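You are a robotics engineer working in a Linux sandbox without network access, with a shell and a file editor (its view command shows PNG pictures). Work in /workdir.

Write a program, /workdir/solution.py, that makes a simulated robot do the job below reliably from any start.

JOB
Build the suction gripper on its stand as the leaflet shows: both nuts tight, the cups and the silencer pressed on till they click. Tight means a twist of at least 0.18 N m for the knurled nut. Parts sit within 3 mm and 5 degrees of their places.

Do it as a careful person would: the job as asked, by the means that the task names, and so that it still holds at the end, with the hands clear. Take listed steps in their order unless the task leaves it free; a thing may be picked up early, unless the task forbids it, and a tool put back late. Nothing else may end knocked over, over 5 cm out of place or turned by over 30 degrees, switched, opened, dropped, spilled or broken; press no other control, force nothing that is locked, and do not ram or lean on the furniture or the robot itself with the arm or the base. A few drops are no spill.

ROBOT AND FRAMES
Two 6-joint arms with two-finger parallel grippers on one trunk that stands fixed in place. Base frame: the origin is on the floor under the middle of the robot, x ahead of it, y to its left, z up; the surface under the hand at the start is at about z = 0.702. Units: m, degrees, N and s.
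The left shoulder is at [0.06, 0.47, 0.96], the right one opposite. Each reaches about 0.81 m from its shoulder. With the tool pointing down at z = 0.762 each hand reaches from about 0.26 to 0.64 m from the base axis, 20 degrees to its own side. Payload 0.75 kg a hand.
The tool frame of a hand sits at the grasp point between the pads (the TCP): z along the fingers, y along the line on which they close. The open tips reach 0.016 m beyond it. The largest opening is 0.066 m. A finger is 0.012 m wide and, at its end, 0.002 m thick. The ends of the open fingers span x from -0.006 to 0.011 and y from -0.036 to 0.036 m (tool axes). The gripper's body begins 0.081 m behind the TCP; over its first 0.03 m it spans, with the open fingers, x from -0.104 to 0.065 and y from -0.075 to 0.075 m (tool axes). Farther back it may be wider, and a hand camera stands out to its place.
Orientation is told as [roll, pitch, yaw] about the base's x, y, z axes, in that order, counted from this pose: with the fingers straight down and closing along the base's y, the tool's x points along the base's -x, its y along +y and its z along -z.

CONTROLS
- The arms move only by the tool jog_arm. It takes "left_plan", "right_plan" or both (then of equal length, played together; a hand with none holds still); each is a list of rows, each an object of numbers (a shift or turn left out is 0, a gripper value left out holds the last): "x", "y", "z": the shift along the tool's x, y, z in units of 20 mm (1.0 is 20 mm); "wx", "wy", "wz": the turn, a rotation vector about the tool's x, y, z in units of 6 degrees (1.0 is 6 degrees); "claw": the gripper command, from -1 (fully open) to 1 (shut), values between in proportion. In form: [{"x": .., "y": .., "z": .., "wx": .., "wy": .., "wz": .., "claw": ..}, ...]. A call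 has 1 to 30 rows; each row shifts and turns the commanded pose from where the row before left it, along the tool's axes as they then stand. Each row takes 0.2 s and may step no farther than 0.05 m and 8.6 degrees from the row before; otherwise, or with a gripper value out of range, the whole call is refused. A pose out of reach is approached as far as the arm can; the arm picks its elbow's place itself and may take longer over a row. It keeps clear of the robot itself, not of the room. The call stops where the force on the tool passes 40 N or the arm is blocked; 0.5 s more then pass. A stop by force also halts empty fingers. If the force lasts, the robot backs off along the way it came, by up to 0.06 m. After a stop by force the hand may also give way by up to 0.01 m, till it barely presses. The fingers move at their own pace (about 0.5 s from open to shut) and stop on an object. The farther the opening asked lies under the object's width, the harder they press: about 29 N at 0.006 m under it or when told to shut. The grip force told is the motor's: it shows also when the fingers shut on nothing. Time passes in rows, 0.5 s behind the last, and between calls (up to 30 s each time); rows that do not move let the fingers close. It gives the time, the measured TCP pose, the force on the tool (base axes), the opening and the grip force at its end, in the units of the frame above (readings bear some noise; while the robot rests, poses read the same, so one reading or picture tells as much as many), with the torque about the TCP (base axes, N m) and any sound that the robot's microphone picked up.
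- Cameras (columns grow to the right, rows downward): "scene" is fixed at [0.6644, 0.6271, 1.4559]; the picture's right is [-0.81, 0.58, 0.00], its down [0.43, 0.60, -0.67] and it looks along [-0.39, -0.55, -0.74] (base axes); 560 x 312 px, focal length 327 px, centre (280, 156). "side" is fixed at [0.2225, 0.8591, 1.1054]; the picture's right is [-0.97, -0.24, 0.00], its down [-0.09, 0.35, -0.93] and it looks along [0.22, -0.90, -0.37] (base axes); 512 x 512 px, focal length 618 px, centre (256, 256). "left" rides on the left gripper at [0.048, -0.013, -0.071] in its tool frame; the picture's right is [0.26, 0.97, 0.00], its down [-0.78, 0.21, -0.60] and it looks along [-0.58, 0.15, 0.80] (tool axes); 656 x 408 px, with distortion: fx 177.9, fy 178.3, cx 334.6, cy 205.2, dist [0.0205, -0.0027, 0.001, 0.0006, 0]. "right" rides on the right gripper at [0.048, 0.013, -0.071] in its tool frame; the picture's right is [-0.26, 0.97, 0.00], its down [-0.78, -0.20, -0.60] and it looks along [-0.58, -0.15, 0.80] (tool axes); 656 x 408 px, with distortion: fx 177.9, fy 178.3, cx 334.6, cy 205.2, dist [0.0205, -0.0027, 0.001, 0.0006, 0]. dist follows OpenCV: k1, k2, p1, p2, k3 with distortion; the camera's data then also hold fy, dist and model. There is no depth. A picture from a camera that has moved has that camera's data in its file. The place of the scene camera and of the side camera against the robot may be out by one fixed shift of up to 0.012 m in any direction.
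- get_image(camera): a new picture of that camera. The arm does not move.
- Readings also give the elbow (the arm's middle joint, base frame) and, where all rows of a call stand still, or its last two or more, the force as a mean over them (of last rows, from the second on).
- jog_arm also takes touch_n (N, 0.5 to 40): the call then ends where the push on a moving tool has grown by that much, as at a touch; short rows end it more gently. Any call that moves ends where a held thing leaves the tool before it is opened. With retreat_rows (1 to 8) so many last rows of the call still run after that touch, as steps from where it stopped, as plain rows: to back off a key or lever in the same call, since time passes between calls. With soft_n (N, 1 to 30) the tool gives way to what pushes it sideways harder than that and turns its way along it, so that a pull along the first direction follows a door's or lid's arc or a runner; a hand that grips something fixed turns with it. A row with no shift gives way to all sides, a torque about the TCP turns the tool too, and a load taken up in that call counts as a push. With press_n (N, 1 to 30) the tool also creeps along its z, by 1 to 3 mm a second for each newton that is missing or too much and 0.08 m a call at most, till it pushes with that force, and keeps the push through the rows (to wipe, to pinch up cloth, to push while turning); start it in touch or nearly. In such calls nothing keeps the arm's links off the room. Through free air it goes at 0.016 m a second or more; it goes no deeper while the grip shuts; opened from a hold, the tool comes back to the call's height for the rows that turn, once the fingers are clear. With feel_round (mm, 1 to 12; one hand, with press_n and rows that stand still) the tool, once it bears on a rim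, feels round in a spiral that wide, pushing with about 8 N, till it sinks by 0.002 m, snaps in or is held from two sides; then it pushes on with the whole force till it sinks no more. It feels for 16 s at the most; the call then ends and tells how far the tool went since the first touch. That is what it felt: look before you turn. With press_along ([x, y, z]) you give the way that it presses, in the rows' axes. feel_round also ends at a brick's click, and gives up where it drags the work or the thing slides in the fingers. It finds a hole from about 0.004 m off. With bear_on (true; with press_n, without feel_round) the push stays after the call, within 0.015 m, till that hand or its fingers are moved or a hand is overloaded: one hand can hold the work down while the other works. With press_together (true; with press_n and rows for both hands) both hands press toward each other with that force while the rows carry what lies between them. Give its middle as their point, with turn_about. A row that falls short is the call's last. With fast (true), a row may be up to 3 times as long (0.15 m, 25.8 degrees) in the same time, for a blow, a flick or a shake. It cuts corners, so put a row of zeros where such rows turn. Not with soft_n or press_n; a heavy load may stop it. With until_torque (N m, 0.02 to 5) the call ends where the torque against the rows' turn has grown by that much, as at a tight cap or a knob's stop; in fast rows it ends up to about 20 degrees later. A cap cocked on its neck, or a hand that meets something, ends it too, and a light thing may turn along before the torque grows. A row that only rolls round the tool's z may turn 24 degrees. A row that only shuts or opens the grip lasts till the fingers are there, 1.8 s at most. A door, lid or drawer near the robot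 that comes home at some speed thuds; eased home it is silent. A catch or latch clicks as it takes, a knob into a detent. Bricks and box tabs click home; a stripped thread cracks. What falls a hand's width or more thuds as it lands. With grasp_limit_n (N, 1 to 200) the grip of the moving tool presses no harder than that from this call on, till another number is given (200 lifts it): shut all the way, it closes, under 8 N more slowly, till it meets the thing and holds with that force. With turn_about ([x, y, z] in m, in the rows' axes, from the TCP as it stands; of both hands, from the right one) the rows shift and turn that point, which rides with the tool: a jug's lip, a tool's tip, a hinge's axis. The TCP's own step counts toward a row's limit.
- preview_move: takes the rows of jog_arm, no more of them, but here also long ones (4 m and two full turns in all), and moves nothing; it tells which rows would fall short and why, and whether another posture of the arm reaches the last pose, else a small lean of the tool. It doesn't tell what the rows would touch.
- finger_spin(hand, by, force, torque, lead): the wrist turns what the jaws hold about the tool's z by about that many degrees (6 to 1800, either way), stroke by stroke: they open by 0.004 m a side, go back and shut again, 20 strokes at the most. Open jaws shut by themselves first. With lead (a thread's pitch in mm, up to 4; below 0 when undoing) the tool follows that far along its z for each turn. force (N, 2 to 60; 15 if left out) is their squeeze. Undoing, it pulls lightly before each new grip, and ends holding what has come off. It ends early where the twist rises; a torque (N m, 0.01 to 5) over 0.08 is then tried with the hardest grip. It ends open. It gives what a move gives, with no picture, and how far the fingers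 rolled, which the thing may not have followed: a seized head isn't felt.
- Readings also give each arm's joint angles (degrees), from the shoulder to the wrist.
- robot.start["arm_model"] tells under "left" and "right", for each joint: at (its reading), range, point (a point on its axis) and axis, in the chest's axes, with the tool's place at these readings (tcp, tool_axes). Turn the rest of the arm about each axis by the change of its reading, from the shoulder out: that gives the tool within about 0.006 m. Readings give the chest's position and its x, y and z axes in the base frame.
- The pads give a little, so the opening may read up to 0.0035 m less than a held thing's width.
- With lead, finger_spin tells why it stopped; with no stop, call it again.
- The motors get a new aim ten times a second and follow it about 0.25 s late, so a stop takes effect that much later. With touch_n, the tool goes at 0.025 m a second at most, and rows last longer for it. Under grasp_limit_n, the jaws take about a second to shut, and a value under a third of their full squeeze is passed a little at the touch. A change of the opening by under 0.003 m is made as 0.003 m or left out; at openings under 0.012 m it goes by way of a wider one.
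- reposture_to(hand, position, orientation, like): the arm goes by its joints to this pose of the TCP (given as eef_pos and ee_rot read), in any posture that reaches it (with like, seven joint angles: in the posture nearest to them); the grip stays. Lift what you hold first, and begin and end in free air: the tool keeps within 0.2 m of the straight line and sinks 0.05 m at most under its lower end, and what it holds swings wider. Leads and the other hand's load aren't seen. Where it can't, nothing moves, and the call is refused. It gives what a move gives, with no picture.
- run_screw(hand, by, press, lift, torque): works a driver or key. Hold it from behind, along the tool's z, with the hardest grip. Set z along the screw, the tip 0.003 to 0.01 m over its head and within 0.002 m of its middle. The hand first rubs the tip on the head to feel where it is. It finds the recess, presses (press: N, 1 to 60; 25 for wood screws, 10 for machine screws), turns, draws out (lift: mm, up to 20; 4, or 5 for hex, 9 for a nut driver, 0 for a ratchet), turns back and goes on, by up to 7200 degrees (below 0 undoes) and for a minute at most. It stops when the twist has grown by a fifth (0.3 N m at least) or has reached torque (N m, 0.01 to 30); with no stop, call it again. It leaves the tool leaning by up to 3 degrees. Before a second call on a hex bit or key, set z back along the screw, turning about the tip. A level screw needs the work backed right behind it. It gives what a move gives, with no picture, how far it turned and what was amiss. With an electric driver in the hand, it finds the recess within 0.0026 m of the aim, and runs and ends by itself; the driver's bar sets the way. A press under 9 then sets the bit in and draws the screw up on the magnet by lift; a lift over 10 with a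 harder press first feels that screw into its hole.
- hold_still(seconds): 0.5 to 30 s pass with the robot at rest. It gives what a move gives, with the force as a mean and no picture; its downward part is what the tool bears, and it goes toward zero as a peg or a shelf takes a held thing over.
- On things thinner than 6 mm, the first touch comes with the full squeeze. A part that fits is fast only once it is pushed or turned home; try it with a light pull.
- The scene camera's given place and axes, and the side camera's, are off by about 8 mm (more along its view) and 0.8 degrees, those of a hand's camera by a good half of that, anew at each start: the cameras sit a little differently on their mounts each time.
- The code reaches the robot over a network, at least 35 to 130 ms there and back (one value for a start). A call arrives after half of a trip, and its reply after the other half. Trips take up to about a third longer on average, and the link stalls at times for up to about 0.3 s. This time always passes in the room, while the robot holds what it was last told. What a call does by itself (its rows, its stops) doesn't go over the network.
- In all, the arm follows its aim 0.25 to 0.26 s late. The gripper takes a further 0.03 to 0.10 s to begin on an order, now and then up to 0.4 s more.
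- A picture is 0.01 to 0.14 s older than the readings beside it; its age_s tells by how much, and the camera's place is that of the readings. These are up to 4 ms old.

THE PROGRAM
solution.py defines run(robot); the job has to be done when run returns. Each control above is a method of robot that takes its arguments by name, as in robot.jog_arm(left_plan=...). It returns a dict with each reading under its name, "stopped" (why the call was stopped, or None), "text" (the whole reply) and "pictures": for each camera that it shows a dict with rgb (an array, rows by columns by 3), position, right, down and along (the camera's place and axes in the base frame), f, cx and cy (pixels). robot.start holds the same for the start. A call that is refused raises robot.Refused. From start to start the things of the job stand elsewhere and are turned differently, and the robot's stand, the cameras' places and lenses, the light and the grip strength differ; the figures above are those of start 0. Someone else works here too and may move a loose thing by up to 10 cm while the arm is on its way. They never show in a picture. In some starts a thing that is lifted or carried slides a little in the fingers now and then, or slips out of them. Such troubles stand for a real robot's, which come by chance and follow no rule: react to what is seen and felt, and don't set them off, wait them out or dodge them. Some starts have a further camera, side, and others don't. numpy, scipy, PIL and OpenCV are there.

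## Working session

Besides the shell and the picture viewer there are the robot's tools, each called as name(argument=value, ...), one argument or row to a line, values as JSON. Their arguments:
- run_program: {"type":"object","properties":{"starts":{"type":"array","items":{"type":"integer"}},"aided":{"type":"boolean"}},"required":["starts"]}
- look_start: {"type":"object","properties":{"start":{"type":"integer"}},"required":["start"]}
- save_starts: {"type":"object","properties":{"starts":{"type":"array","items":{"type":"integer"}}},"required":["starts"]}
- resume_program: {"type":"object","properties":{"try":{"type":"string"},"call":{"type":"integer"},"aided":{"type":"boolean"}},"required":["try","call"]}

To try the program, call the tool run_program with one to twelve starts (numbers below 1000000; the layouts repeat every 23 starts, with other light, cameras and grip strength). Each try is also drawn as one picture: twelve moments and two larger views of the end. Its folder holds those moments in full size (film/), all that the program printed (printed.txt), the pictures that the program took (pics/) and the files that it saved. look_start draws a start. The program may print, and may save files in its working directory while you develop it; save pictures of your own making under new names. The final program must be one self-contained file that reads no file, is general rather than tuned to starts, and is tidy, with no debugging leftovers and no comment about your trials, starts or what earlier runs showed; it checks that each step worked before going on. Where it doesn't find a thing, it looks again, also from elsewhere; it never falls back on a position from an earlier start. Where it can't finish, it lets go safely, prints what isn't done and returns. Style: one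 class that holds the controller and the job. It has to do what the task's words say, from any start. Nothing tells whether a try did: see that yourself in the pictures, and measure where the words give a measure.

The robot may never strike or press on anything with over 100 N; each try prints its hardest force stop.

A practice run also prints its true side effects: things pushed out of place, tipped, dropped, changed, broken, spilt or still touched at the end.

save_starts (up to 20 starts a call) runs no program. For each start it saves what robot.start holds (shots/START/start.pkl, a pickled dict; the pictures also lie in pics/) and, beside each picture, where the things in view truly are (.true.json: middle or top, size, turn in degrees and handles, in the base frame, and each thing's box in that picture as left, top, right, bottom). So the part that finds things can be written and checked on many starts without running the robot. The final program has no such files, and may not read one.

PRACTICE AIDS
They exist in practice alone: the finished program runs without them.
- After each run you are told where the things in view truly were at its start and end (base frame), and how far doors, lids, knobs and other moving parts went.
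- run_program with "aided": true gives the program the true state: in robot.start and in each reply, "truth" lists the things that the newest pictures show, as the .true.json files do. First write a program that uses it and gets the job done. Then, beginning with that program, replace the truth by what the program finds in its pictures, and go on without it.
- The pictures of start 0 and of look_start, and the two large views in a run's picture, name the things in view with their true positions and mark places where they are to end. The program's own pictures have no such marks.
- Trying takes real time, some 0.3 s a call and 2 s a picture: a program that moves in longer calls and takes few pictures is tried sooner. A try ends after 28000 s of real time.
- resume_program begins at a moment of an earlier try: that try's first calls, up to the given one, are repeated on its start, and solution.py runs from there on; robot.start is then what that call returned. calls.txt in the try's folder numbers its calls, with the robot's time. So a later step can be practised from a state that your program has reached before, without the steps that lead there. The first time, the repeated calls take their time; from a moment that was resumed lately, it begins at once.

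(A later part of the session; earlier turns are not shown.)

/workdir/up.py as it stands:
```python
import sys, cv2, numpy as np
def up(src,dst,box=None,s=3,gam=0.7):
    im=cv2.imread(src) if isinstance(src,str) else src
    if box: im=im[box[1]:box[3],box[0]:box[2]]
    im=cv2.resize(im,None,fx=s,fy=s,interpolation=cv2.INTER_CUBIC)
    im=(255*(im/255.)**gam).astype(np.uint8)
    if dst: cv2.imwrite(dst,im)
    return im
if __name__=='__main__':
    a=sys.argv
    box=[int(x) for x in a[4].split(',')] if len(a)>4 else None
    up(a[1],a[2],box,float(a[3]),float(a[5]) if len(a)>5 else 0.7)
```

run_program(
  starts=[0],
  aided=true,
)

```text
start 0: the program ran to its end; ended at 58 s after 70 calls; force stops 0; side effects: none; picture: runs/003_start0/film.png
truly, at the start (base frame, m): gripper manifold middle [0.422, 0.272, 0.729], turned 0.0 degrees; keeper plate middle [0.431, -0.184, 0.72], turned -3.0 degrees; suction stem middle [0.375, 0.414, 0.745], turned -98.0 degrees; suction stem middle [0.369, 0.366, 0.745], turned -98.0 degrees; suction stem middle [0.425, 0.407, 0.745], turned -98.0 degrees; suction stem middle [0.419, 0.359, 0.745], turned -98.0 degrees; suction stem middle [0.474, 0.4, 0.745], turned -98.0 degrees; suction stem middle [0.468, 0.353, 0.745], turned -98.0 degrees; spacer middle [0.524, 0.394, 0.733], turned -98.0 degrees; spacer middle [0.518, 0.346, 0.733], turned -98.0 degrees; green suction cup middle [0.303, -0.35, 0.713], turned -127.0 degrees; green suction cup middle [0.433, -0.274, 0.729], turned -164.0 degrees; red suction cup middle [0.491, -0.262, 0.734], turned -105.0 degrees; red suction cup middle [0.344, -0.287, 0.734], turned -50.0 degrees; orange suction cup middle [0.27, -0.086, 0.712], turned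 142.0 degrees; orange suction cup middle [0.489, -0.094, 0.716], turned -98.0 degrees
truly, at the end (base frame, m): gripper manifold middle [0.422, 0.272, 0.729], turned 0.0 degrees; keeper plate middle [0.431, -0.184, 0.72], turned -3.0 degrees; suction stem middle [0.375, 0.414, 0.745], turned -98.0 degrees; suction stem middle [0.369, 0.366, 0.745], turned -98.0 degrees; suction stem middle [0.425, 0.407, 0.745], turned -98.0 degrees; suction stem middle [0.419, 0.359, 0.745], turned -98.0 degrees; suction stem middle [0.474, 0.4, 0.745], turned -98.0 degrees; suction stem middle [0.468, 0.353, 0.745], turned -98.0 degrees; spacer middle [0.524, 0.394, 0.733], turned -98.0 degrees; spacer middle [0.518, 0.346, 0.733], turned -98.0 degrees; green suction cup middle [0.303, -0.35, 0.713], turned -127.0 degrees; green suction cup middle [0.433, -0.274, 0.729], turned -164.0 degrees; red suction cup middle [0.491, -0.262, 0.734], turned -105.0 degrees; red suction cup middle [0.344, -0.287, 0.734], turned -50.0 degrees; orange suction cup middle [0.27, -0.086, 0.712], turned 142.0 degrees; orange suction cup middle [0.489, -0.094, 0.716], turned -98.0 degrees
ot [0.1 1.1 0.1] F [-0.9, -1.1, -2.3] None [] t 43.6 real 0.83
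move right [ 0.42  -0.1    0.852] n 1 err mm [ 12.6 -85.6 -23.5] rot [-0.   1.2  0.1] F [-1.4, -1.3, -2.0] None [] t 44.4 real 0.76
move right [ 0.42  -0.1    0.853] n 1 err mm [ 13.  -85.5 -23.8] rot [-0.   1.2  0.1] F [-1.4, -1.3, -2.1] None [] t 45.2 real 0.94
move right [ 0.42  -0.1    0.854] n 1 err mm [ 13.1 -85.5 -24.5] rot [-0.   1.2  0.1] F [-0.7, -0.4, -1.8] None [] t 46.1 real 1.39
move right [ 0.42  -0.1    0.855] n 1 err mm [ 12.8 -85.7 -25.3] rot [-0.1  1.3  0.1] F [0.1, -0.1, -1.5] None [] t 46.9 real 0.83
move right [ 0.42  -0.1    0.856] n 1 err mm [ 12.5 -85.7 -25.6] rot [-0.1  1.3  0.1] F [0.6, 1.1, -2.6] None [] t 47.7 real 0.88
move right [ 0.42  -0.1    0.855] n 1 err mm [ 12.6 -85.6 -24.4] rot [-0.1  1.3  0.1] F [2.1, 2.3, -2.0] None [] t 48.5 real 0.84
move right [ 0.42  -0.1    0.854] n 1 err mm [ 12.9 -85.3 -23.3] rot [-0.   1.2  0.1] F [1.5, 0.6, -1.1] None [] t 49.4 real 0.85
move right [ 0.42  -0.1    0.853] n 1 err mm [ 13.8 -84.5 -22.2] rot [0.2 0.9 0.1] F [1.7, 0.9, -0.5] None [] t 50.2 real 0.68
move right [ 0.42  -0.1    0.852] n 1 err mm [ 13.9 -84.5 -21.2] rot [0.2 0.9 0.1] F [2.2, 1.5, -0.3] None [] t 51.0 real 0.64
move right [ 0.42  -0.1    0.851] n 1 err mm [ 14.2 -84.3 -20.1] rot [0.3 0.8 0.1] F [1.6, 0.9, -0.8] None [] t 51.8 real 1.11
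move right [ 0.42 -0.1   0.85] n 1 err mm [ 14.3 -84.5 -19.1] rot [0.3 0.8 0.1] F [0.3, 0.5, -0.2] None [] t 52.7 real 0.60
move right [ 0.42  -0.1    0.849] n 1 err mm [ 14.6 -84.3 -18. ] rot [0.4 0.7 0.1] F [0.9, 0.3, -0.3] None [] t 53.6 real 0.62
move right [ 0.42  -0.1    0.848] n 1 err mm [ 15.  -83.6 -17.1] rot [0.5 0.5 0.1] F [0.2, -0.6, -1.0] None [] t 54.4 real 0.60
move right [ 0.42  -0.1    0.847] n 1 err mm [ 15.2 -83.4 -16.1] rot [0.6 0.5 0.1] F [-1.6, -0.6, 0.4] None [] t 55.2 real 0.63
move right [ 0.42  -0.1    0.848] n 1 err mm [ 15.3 -83.4 -17.1] rot [0.6 0.5 0.1] F [-2.3, -2.1, 0.3] None [] t 56.1 real 0.70
move right [ 0.42  -0.1    0.849] n 1 err mm [ 15.  -83.6 -18.1] rot [0.5 0.5 0.1] F [-1.3, -0.4, 0.1] None [] t 56.9 real 1.25
move right [ 0.42 -0.1   0.85] n 1 err mm [ 15.1 -83.6 -19. ] rot [0.5 0.5 0.1] F [-1.1, -1.1, -0.9] None [] t 57.8 real 0.67
right hand would fall short: row 1 (row 1: joint 2 at its end (1 is at the shoulder); short by 0.049 m and 0.0 degrees; no clear posture reaches the last pose from here; it does with the tool turned by [21.0, -21.0, 0.0] degrees about the base axes)
```

```bash
cd /workdir; ls runs/003_start0 runs/003_start0/pics; cut -c1-330 runs/003_start0/printed.txt | head -90; head -20 runs/003_start0/calls.txt | cut -c1-200
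```

```text
runs/003_start0:
calls.txt
film
film.png
pics
printed.txt
solution.py

runs/003_start0/pics:
000_left.json
000_left.png
000_right.json
000_right.png
000_scene.json
000_scene.png
000_side.json
000_side.png
009_right.json
009_right.png
011_right.json
011_right.png
013_right.json
013_right.png
015_right.json
015_right.png
['Refused', 'start']
move right [ 0.33  -0.036  1.   ] n 3 err mm [-2.3  1.1  5.8] rot [ 0.7 -0.3  0.1] F [0.1, 1.3, 2.0] None [] t 1.3 real 0.98
time_s: 1.3
left_eef_pos: [0.3613, 0.2966, 1.0474]
left_ee_rot: [0.5, 0.9, -0.2]
left_wrist_force: [-0.1, 0.4, 0.5]
left_moment: [0.0, -0.06, -0.01]
left_grip_width: 0.0659
left_grip_force: 0.0
left_joint angles: [29.9, -1.5, 0.0, 94.2, 0.1, 88.3, 29.7]
left_elbow: [0.105, 0.4438, 1.2609]
right_eef_pos: [0.3277, -0.0349, 1.0058]
right_ee_rot: [0.7, -0.3, 0.1]
right_wrist_force: [0.1, 1.3, 2.0]
right_moment: [-0.04, 0.07, -0.06]
right_grip_width: 0.0659
right_grip_force: 0.0
right_joint angles: [58.3, 31.9, 0.0, 53.9, 0.1, 93.5, 58.2]
right_elbow: [0.1699, -0.2918, 1.1831]
right joints allow a turn about the tool's z of: [110.0, -230.0]
chest position: [-0.0, 0.0002, 0.96]
chest axes: [[1.0, 0.0, 0.0], [0.0, 1.0, 0.0], [0.0, 0.0, 1.0]]
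dict_keys(['stopped', 'text', 'time_s', 'left_eef_pos', 'left_ee_rot', 'left_wrist_force', 'left_moment', 'left_grip_width', 'left_grip_force', 'left_joint angles', 'left_elbow', 'right_eef_pos', 'right_ee_rot', 'right_wrist_force', 'right_moment', 'right_grip_width', 'right_grip_force', 'right_joint angles', 'right_elbow', "rig
zero [0.3279, -0.035, 1.0047] [0.6, -0.3, 0.1] [-1.5, -0.5, 1.8] 2.1
zero [0.3279, -0.0351, 1.0046] [0.6, -0.3, 0.1] [-0.5, -0.2, 0.4] 3.0
zero [0.3279, -0.0351, 1.0044] [0.6, -0.3, 0.1] [-0.8, -1.4, 0.8] 3.8
zero [0.328, -0.0351, 1.0043] [0.5, -0.3, 0.1] [0.4, -0.5, 1.2] 4.7
move left [0.33 0.36 1.04] n 3 err mm [ 2.6 -2.4 -0.7] rot [-0.   0.4  0.2] F [3.0, -1.6, 1.3] None [] t 6.0 real 0.88
move right [ 0.4  -0.03  0.95] n 3 err mm [-2.3  1.4  6. ] rot [0.8 0.2 0.3] F [0.4, 1.7, 2.1] None [] t 7.3 real 1.35
img 1.2395145893096924 dict_keys(['stopped', 'text', 'taken', 'truth', 'pictures']) taken
move right [ 0.47 -0.03  0.9 ] n 3 err mm [-3.8 -1.1 -1.1] rot [ 0.   0.4 -0.2] F [-4.5, -6.3, -0.9] None [] t 8.6 real 0.93
move right [ 0.52 -0.03  0.86] n 3 err mm [ 0.3 -2.2 -0.6] rot [0.3 0.4 0. ] F [-6.8, -7.5, -1.3] None [] t 9.9 real 0.81
[{'name': 'gripper manifold', 'centre': [0.422, 0.272, 0.729], 'size': [0.25, 0.056, 0.054], 'yaw': 0.0, 'tilt': 0, 'foot_top_z': [0.702, 0.755]}, {'name': 'keeper plate', 'centre': [0.431, -0.184, 0.72], 'size': [0.21, 0.056, 0.008], 'yaw': -3.0, 'tilt': 0, 'foot_top_z': [0.716, 0.724]}, {'name': 'suction stem', 'centre': [0.37
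move right [0.5  0.07 0.88] n 4 err mm [ 18.9 -87.1 -18. ] rot [ 0.2  0.4 -0.2] F [-1.6, -1.8, 0.5] None [] t 10.9 real 0.70
move right [ 0.42 -0.1   0.85] n 7 err mm [ 14.5 -82.2 -24.6] rot [ 0.1  0.7 -0. ] F [4.3, 3.7, -2.1] None [] t 13.2 real 1.66
move right [ 0.421 -0.1    0.85 ] n 1 err mm [ 12.  -82.3 -24.8] rot [0.1 1.  0.1] F [0.6, 1.7, -2.0] None [] t 14.0 real 0.56
move right [ 0.422 -0.1    0.85 ] n 1 err mm [ 11.4 -83.9 -24.5] rot [-0.   1.2  0.1] F [-1.7, -0.6, -1.8] None [] t 14.8 real 0.69
move right [ 0.423 -0.1    0.85 ] n 1 err mm [ 11.4 -83.4 -23.6] rot [0.1 1.1 0.1] F [-2.6, -1.2, -1.5] None [] t 15.6 real 0.83
move right [ 0.424 -0.1    0.85 ] n 1 err mm [ 11.2 -83.8 -22.9] rot [-0.   1.1  0.1] F [-1.7, -0.3, -1.7] None [] t 16.6 real 0.80
move right [ 0.425 -0.1    0.85 ] n 1 err mm [ 11.6 -84.5 -22. ] rot [0.1 1.  0.1] F [-1.2, -2.2, -0.8] None [] t 17.4 real 1.14
move right [ 0.426 -0.1    0.85 ] n 1 err mm [ 11.1 -84.1 -21.8] rot [0.2 0.9 0.1] F [-2.7, -1.1, -0.6] None [] t 18.2 real 0.59
move right [ 0.425 -0.1    0.85 ] n 1 err mm [ 12.3 -84.1 -21.6] rot [0.2 0.9 0.1] F [-2.6, -1.1, -0.2] None [] t 19.0 real 0.68
move right [ 0.424 -0.1    0.85 ] n 1 err mm [ 13.4 -84.1 -21.5] rot [0.2 0.9 0.1] F [1.6, 0.2, -2.0] None [] t 19.8 real 0.54
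move right [ 0.423 -0.1    0.85 ] n 1 err mm [ 14.4 -84.1 -21.5] rot [0.2 0.9 0.1] F [2.0, 0.7, -0.7] None [] t 20.6 real 0.56
move right [ 0.422 -0.1    0.85 ] n 1 err mm [ 16.1 -83.7 -21.3] rot [0.3 0.7 0.1] F [4.0, 3.0, -1.4] None [] t 21.5 real 0.61
move right [ 0.421 -0.1    0.85 ] n 1 err mm [ 16.6 -84.1 -21.8] rot [0.3 0.7 0.1] F [4.3, 2.9, -1.2] None [] t 22.3 real 0.64
move right [ 0.42 -0.1   0.85] n 1 err mm [ 16.6 -84.7 -22.7] rot [0.2 0.9 0.1] F [4.1, 3.5, -1.1] None [] t 23.1 real 1.10
move right [ 0.419 -0.1    0.85 ] n 1 err mm [ 17.3 -84.9 -23.2] rot [0.2 0.8 0.1] F [4.9, 3.3, -1.8] None [] t 23.9 real 0.63
move right [ 0.418 -0.1    0.85 ] n 1 err mm [ 17.1 -85.9 -23.9] rot [0.2 1.  0.1] F [5.2, 3.7, -1.5] None [] t 24.7 real 0.54
move right [ 0.417 -0.1    0.85 ] n 1 err mm [ 17.4 -86.5 -23.3] rot [0.1 1.  0.1] F [5.4, 4.1, -0.7] None [] t 25.5 real 0.58
move right [ 0.418 -0.1    0.85 ] n 1 err mm [ 16.3 -86.5 -23.2] rot [0.1 1.  0.1] F [1.4, 0.8, -1.5] None [] t 26.4 real 0.63
move right [ 0.419 -0.1    0.85 ] n 1 err mm [ 14.9 -86.7 -23.1] rot [0.1 1.1 0.1] F [-0.5, -1.2, -2.3] None [] t 27.2 real 0.72
move right [ 0.42 -0.1   0.85] n 1 err mm [ 14.  -86.6 -22.9] rot [0.1 1.1 0.1] F [-0.2, -0.4, -2.2] None [] t 28.0 real 0.75
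move right [ 0.42  -0.099  0.85 ] n 1 err mm [ 14.1 -87.3 -22.8] rot [ 0.1  1.  -0. ] F [-1.6, -0.6, -1.2] None [] t 28.8 real 1.12
move right [ 0.42  -0.098  0.85 ] n 1 err mm [ 13.4 -87.3 -22.8] rot [0.1 1.  0.1] F [-1.0, -0.6, -1.0] None [] t 29.6 real 0.78
move right [ 0.42  -0.097  0.85 ] n 1 err mm [ 13.4 -88.1 -22.6] rot [ 0.1  1.  -0. ] F [-1.7, -0.8, -1.6] None [] t 30.5 real 0.70
move right [ 0.42  -0.096  0.85 ] n 1 err mm [ 13.6 -88.5 -21.7] rot [ 0.1  1.  -0. ] F [-1.5, -2.3, -2.3] None [] t 31.3 real 0.84
move right [ 0.42  -0.095  0.85 ] n 1 err mm [ 13.7 -88.9 -21.4] rot [ 0.2  0.9 -0. ] F [-2.2, -2.9, -0.5] None [] t 32.1 real 0.84
move right [ 0.42  -0.094  0.85 ] n 1 err mm [ 15.2 -87.5 -18.7] rot [ 0.4  0.6 -0. ] F [-3.2, -2.7, -0.9] None [] t 32.9 real 0.75
move right [ 0.42  -0.095  0.85 ] n 1 err mm [ 15.3 -86.3 -18.6] rot [ 0.4  0.6 -0. ] F [-1.8, -1.5, -0.2] None [] t 33.8 real 0.62
move right [ 0.42  -0.096  0.85 ] n 1 err mm [ 15.4 -85.2 -18.5] rot [ 0.4  0.6 -0. ] F [0.2, -0.3, -0.2] None [] t 34.6 real 1.15
move right [ 0.42  -0.097  0.85 ] n 1 err mm [ 15.6 -84.1 -18.5] rot [ 0.5  0.5 -0. ] F [3.5, 2.0, 0.2] None [] t 35.4 real 0.60
move right [ 0.42  -0.098  0.85 ] n 1 err mm [ 15.4 -83.2 -18.9] rot [ 0.5  0.5 -0. ] F [2.6, 2.0, -0.6] None [] t 36.2 real 0.67
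move right [ 0.42  -0.099  0.85 ] n 1 err mm [ 15.2 -82.4 -19. ] rot [ 0.5  0.6 -0. ] F [2.7, 3.2, -0.8] None [] t 37.0 real 0.84
move right [ 0.42 -0.1   0.85] n 1 err mm [ 15.1 -81.7 -19.3] rot [ 0.5  0.6 -0. ] F [2.8, 2.6, -0.7] None [] t 37.9 real 0.67
move right [ 0.42  -0.101  0.85 ] n 1 err mm [ 14.  -81.6 -21. ] rot [0.4 0.7 0.1] F [3.1, 2.8, -0.9] None [] t 38.7 real 0.78
move right [ 0.42  -0.102  0.85 ] n 1 err mm [ 14.  -81.2 -21.3] rot [0.4 0.7 0.1] F [3.0, 3.4, -1.5] None [] t 39.5 real 0.74
move right [ 0.42  -0.103  0.85 ] n 1 err mm [ 13.  -82.4 -23.2] rot [0.2 0.9 0.1] F [4.4, 3.0, -0.9] None [] t 40.3 real 1.36
move right [ 0.42  -0.102  0.85 ] n 1 err mm [ 12.9 -83.5 -23.2] rot [0.2 0.9 0.1] F [0.4, 1.6, -0.9] None [] t 41.1 real 0.80
move right [ 0.42  -0.101  0.85 ] n 1 err mm [ 12.7 -84.6 -23. ] rot [0.2 1.  0.1] F [-0.9, 0.0, -1.1] None [] t 42.0 real 0.75
move right [ 0.42 -0.1   0.85] n 1 err mm [ 12.6 -85.7 -22.9] rot [0.1 1.  0.1] F [-1.7, -1.7, -0.7] None [] t 42.8 real 0.78
move right [ 0.42  -0.1    0.851] n 1 err mm [ 12.5 -85.6 -23.4] rot [0.1 1.1 0.1] F [-0.9, -1.1, -2.3] None [] t 43.6 real 0.83
move right [ 0.42  -0.1    0.852] n 1 err mm [ 12.6 -85.6 -23.5] rot [-0.   1.2  0.1] F [-1.4, -1.3, -2.0] None [] t 44.4 real 0.76
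move right [ 0.42  -0.1    0.853] n 1 err mm [ 13.  -85.5 -23.8] rot [-0.   1.2  0.1] F [-1.4, -1.3, -2.1] None [] t 45.2 real 0.94
move right [ 0.42  -0.1    0.854] n 1 err mm [ 13.1 -85.5 -24.5] rot [-0.   1.2  0.1] F [-0.7, -0.4, -1.8] None [] t 46.1 real 1.39
move right [ 0.42  -0.1    0.855] n 1 err mm [ 12.8 -85.7 -25.3] rot [-0.1  1.3  0.1] F [0.1, -0.1, -1.5] None [] t 46.9 real 0.83
move right [ 0.42  -0.1    0.856] n 1 err mm [ 12.5 -85.7 -25.6] rot [-0.1  1.3  0.1] F [0.6, 1.1, -2.6] None [] t 47.7 real 0.88
move right [ 0.42  -0.1    0.855] n 1 err mm [ 12.6 -85.6 -24.4] rot [-0.1  1.3  0.1] F [2.1, 2.3, -2.0] None [] t 48.5 real 0.84
move right [ 0.42  -0.1    0.854] n 1 err mm [ 12.9 -85.3 -23.3] rot [-0.   1.2  0.1] F [1.5, 0.6, -1.1] None [] t 49.4 real 0.85
move right [ 0.42  -0.1    0.853] n 1 err mm [ 13.8 -84.5 -22.2] rot [0.2 0.9 0.1] F [1.7, 0.9, -0.5] None [] t 50.2 real 0.68
move right [ 0.42  -0.1    0.852] n 1 err mm [ 13.9 -84.5 -21.2] rot [0.2 0.9 0.1] F [2.2, 1.5, -0.3] None [] t 51.0 real 0.64
move right [ 0.42  -0.1    0.851] n 1 err mm [ 14.2 -84.3 -20.1] rot [0.3 0.8 0.1] F [1.6, 0.9, -0.8] None [] t 51.8 real 1.11
move right [ 0.42 -0.1   0.85] n 1 err mm [ 14.3 -84.5 -19.1] rot [0.3 0.8 0.1] F [0.3, 0.5, -0.2] None [] t 52.7 real 0.60
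move right [ 0.42  -0.1    0.849] n 1 err mm [ 14.6 -84.3 -18. ] rot [0.4 0.7 0.1] F [0.9, 0.3, -0.3] None [] t 53.6 real 0.62
move right [ 0.42  -0.1    0.848] n 1 err mm [ 15.  -83.6 -17.1] rot [0.5 0.5 0.1] F [0.2, -0.6, -1.0] None [] t 54.4 real 0.60
move right [ 0.42  -0.1    0.847] n 1 err mm [ 15.2 -83.4 -16.1] rot [0.6 0.5 0.1] F [-1.6, -0.6, 0.4] None [] t 55.2 real 0.63
move right [ 0.42  -0.1    0.848] n 1 err mm [ 15.3 -83.4 -17.1] rot [0.6 0.5 0.1] F [-2.3, -2.1, 0.3] None [] t 56.1 real 0.70
move right [ 0.42  -0.1    0.849] n 1 err mm [ 15.  -83.6 -18.1] rot [0.5 0.5 0.1] F [-1.3, -0.4, 0.1] None [] t 56.9 real 1.25
move right [ 0.42 -0.1   0.85] n 1 err mm [ 15.1 -83.6 -19. ] rot [0.5 0.5 0.1] F [-1.1, -1.1, -0.9] None [] t 57.8 real 0.67
right hand would fall short: row 1 (row 1: joint 2 at its end (1 is at the shoulder); short by 0.049 m and 0.0 degrees; no clear posture reaches the last pose from here; it does with the tool turned by [21.0, -21.0, 0.0] degrees about the base axes)
1 1.3 s jog_arm
2 2.1 s jog_arm
3 3.0 s jog_arm
4 3.8 s jog_arm
5 4.7 s jog_arm
6 6.0 s jog_arm
7 7.3 s jog_arm
8 7.4 s get_image
9 8.6 s jog_arm
10 8.7 s get_image
11 9.9 s jog_arm
12 10.0 s get_image
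13 10.9 s jog_arm
14 11.0 s get_image
15 13.2 s jog_arm
16 14.0 s jog_arm
17 14.8 s jog_arm
18 15.6 s jog_arm
19 16.6 s jog_arm
20 17.4 s jog_arm
```

```bash
cd /workdir; python3 - <<'E'
import cv2,json,numpy as np
from up import up
ims=[cv2.imread(f'runs/003_start0/pics/{n}_right.png') for n in('009','011','013','015')]
cv2.imwrite('v/a.png',up(np.vstack([np.hstack(ims[:2]),np.hstack(ims[2:])])[::-1,::-1].copy(),None,None,1.4))
E
```

```text
(no output)
```

View /workdir/v/a.png

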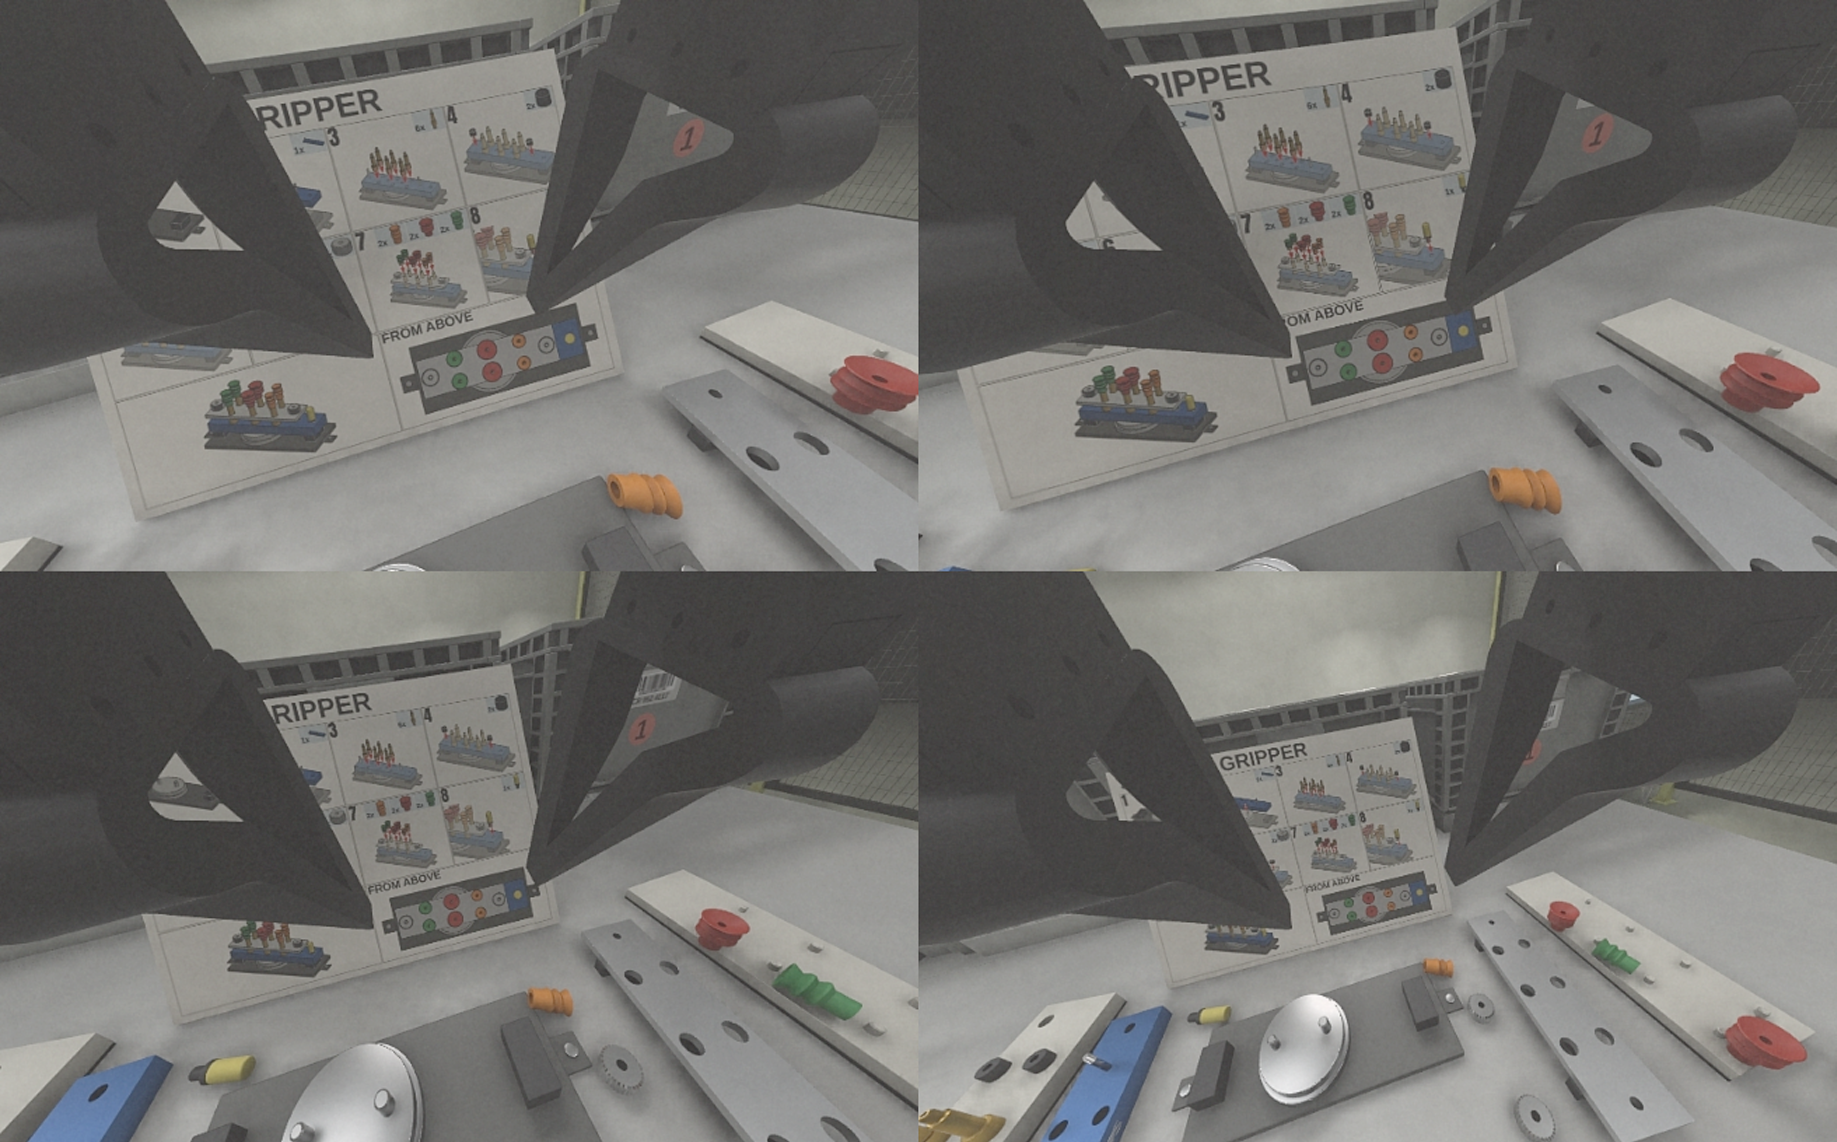

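View /workdir/runs/003_start0/film.png

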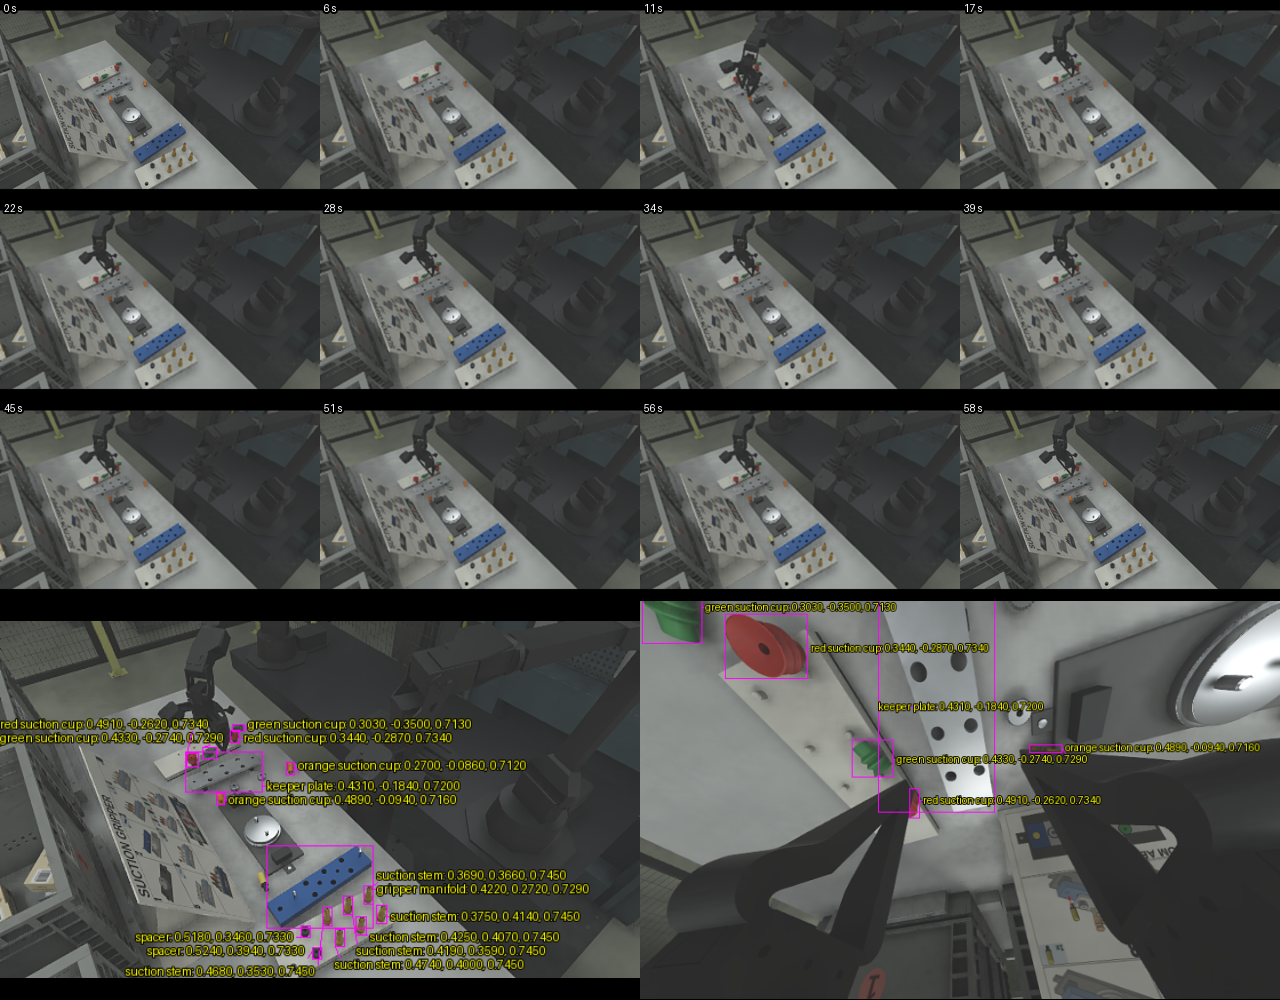

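```bash
cd /workdir; cat > dev.py <<'E'
import json, pickle, glob, numpy as np, cv2
from scipy.spatial.transform import Rotation as Rot
def loadpic(path):
    d=json.load(open(path.replace('.png','.json')))
    d={k:(np.array(v) if isinstance(v,list) else v) for k,v in d.items()}
    d['rgb']=cv2.imread(path)[:,:,::-1].copy(); return d
def proj(p,X):
    R=np.array([p['right'],p['down'],p['along']]); c=(np.asarray(X)-p['position'])@R.T
    z=np.where(c[...,2]>1e-3,c[...,2],np.nan); x=c[...,0]/z; y=c[...,1]/z
    if 'dist' in p:
        k1,k2,p1,p2,k3=p['dist']; r=x*x+y*y; r=np.where(r<6,r,np.nan); g=1+k1*r+k2*r*r
        x,y=x*g+2*p1*x*y+p2*(r+2*x*x), y*g+p1*(r+2*y*y)+2*p2*x*y
    return np.stack([p['f']*x+p['cx'],p.get('fy',p['f'])*y+p['cy']],-1)
def ortho(p,z,x0,x1,y0,y1,res):
    xs=np.arange(x1,x0,-res); ys=np.arange(y1,y0,-res)
    X,Y=np.meshgrid(xs,ys,indexing='ij')
    uv=np.nan_to_num(proj(p,np.stack([X,Y,0*X+z],-1)),nan=-10).astype(np.float32)
    return cv2.remap(p['rgb'],uv[...,0],uv[...,1],cv2.INTER_CUBIC)
def gam(im,g=0.7): return (255*(im/255.)**g).astype(np.uint8)
def truth(s):
    return json.load(open(f'shots/{s%23}/pics/000_scene.true.json'))['things']
E
python3 - <<'E'
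from dev import *
ims=[]
for s in range(24):
    d=pickle.load(open(f'shots/{min(s,22)}/start.pkl','rb'))
    p=d['pictures']['scene' if s not in (12,15) else 'side']
    res=0.002
    im=gam(ortho(p,0.715,0.15,0.75,-0.55,0.35,res))[:,:,::-1].copy()
    def px(x,y): return (int((0.35-y)/res),int((0.75-x)/res))
    for y in(0.47,-0.47):
        cv2.circle(im,px(0.06,y),int(0.6/res),(0,255,255),1)
    for x in np.arange(0.2,0.75,0.1):
        for y in np.arange(-0.5,0.35,0.1): cv2.circle(im,px(x,y),1,(255,0,255),-1)
    cv2.putText(im,str(s),(5,25),0,0.8,(0,255,255),2); ims.append(im)
cv2.imwrite('v/a.png',np.vstack([np.hstack(ims[i:i+4]) for i in range(0,24,4)]))
for s in (0,5,11):
    d=pickle.load(open(f'shots/{s}/start.pkl','rb')); print(d['arm_model']['left']['point'][:2],d['arm_model']['right']['point'][:2], d['pictures']['left']['f'],d['pictures']['left']['cx'],d['pictures']['left']['dist'])
E
```

```text
[[0.06, 0.47, -0.048], [0.06, 0.47, 0.0]] [[0.06, -0.47, -0.0481], [0.06, -0.47, 0.0]] 177.9 334.6 [ 0.0205 -0.0027  0.001   0.0006  0.    ]
[[0.06, 0.47, -0.048], [0.06, 0.47, 0.0]] [[0.06, -0.47, -0.0481], [0.06, -0.47, 0.0]] 177.9 334.6 [ 0.0205 -0.0027  0.001   0.0006  0.    ]
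[[0.06, 0.47, -0.048], [0.06, 0.47, 0.0]] [[0.06, -0.47, -0.0481], [0.06, -0.47, 0.0]] 177.9 334.6 [ 0.0205 -0.0027  0.001   0.0006  0.    ]
```

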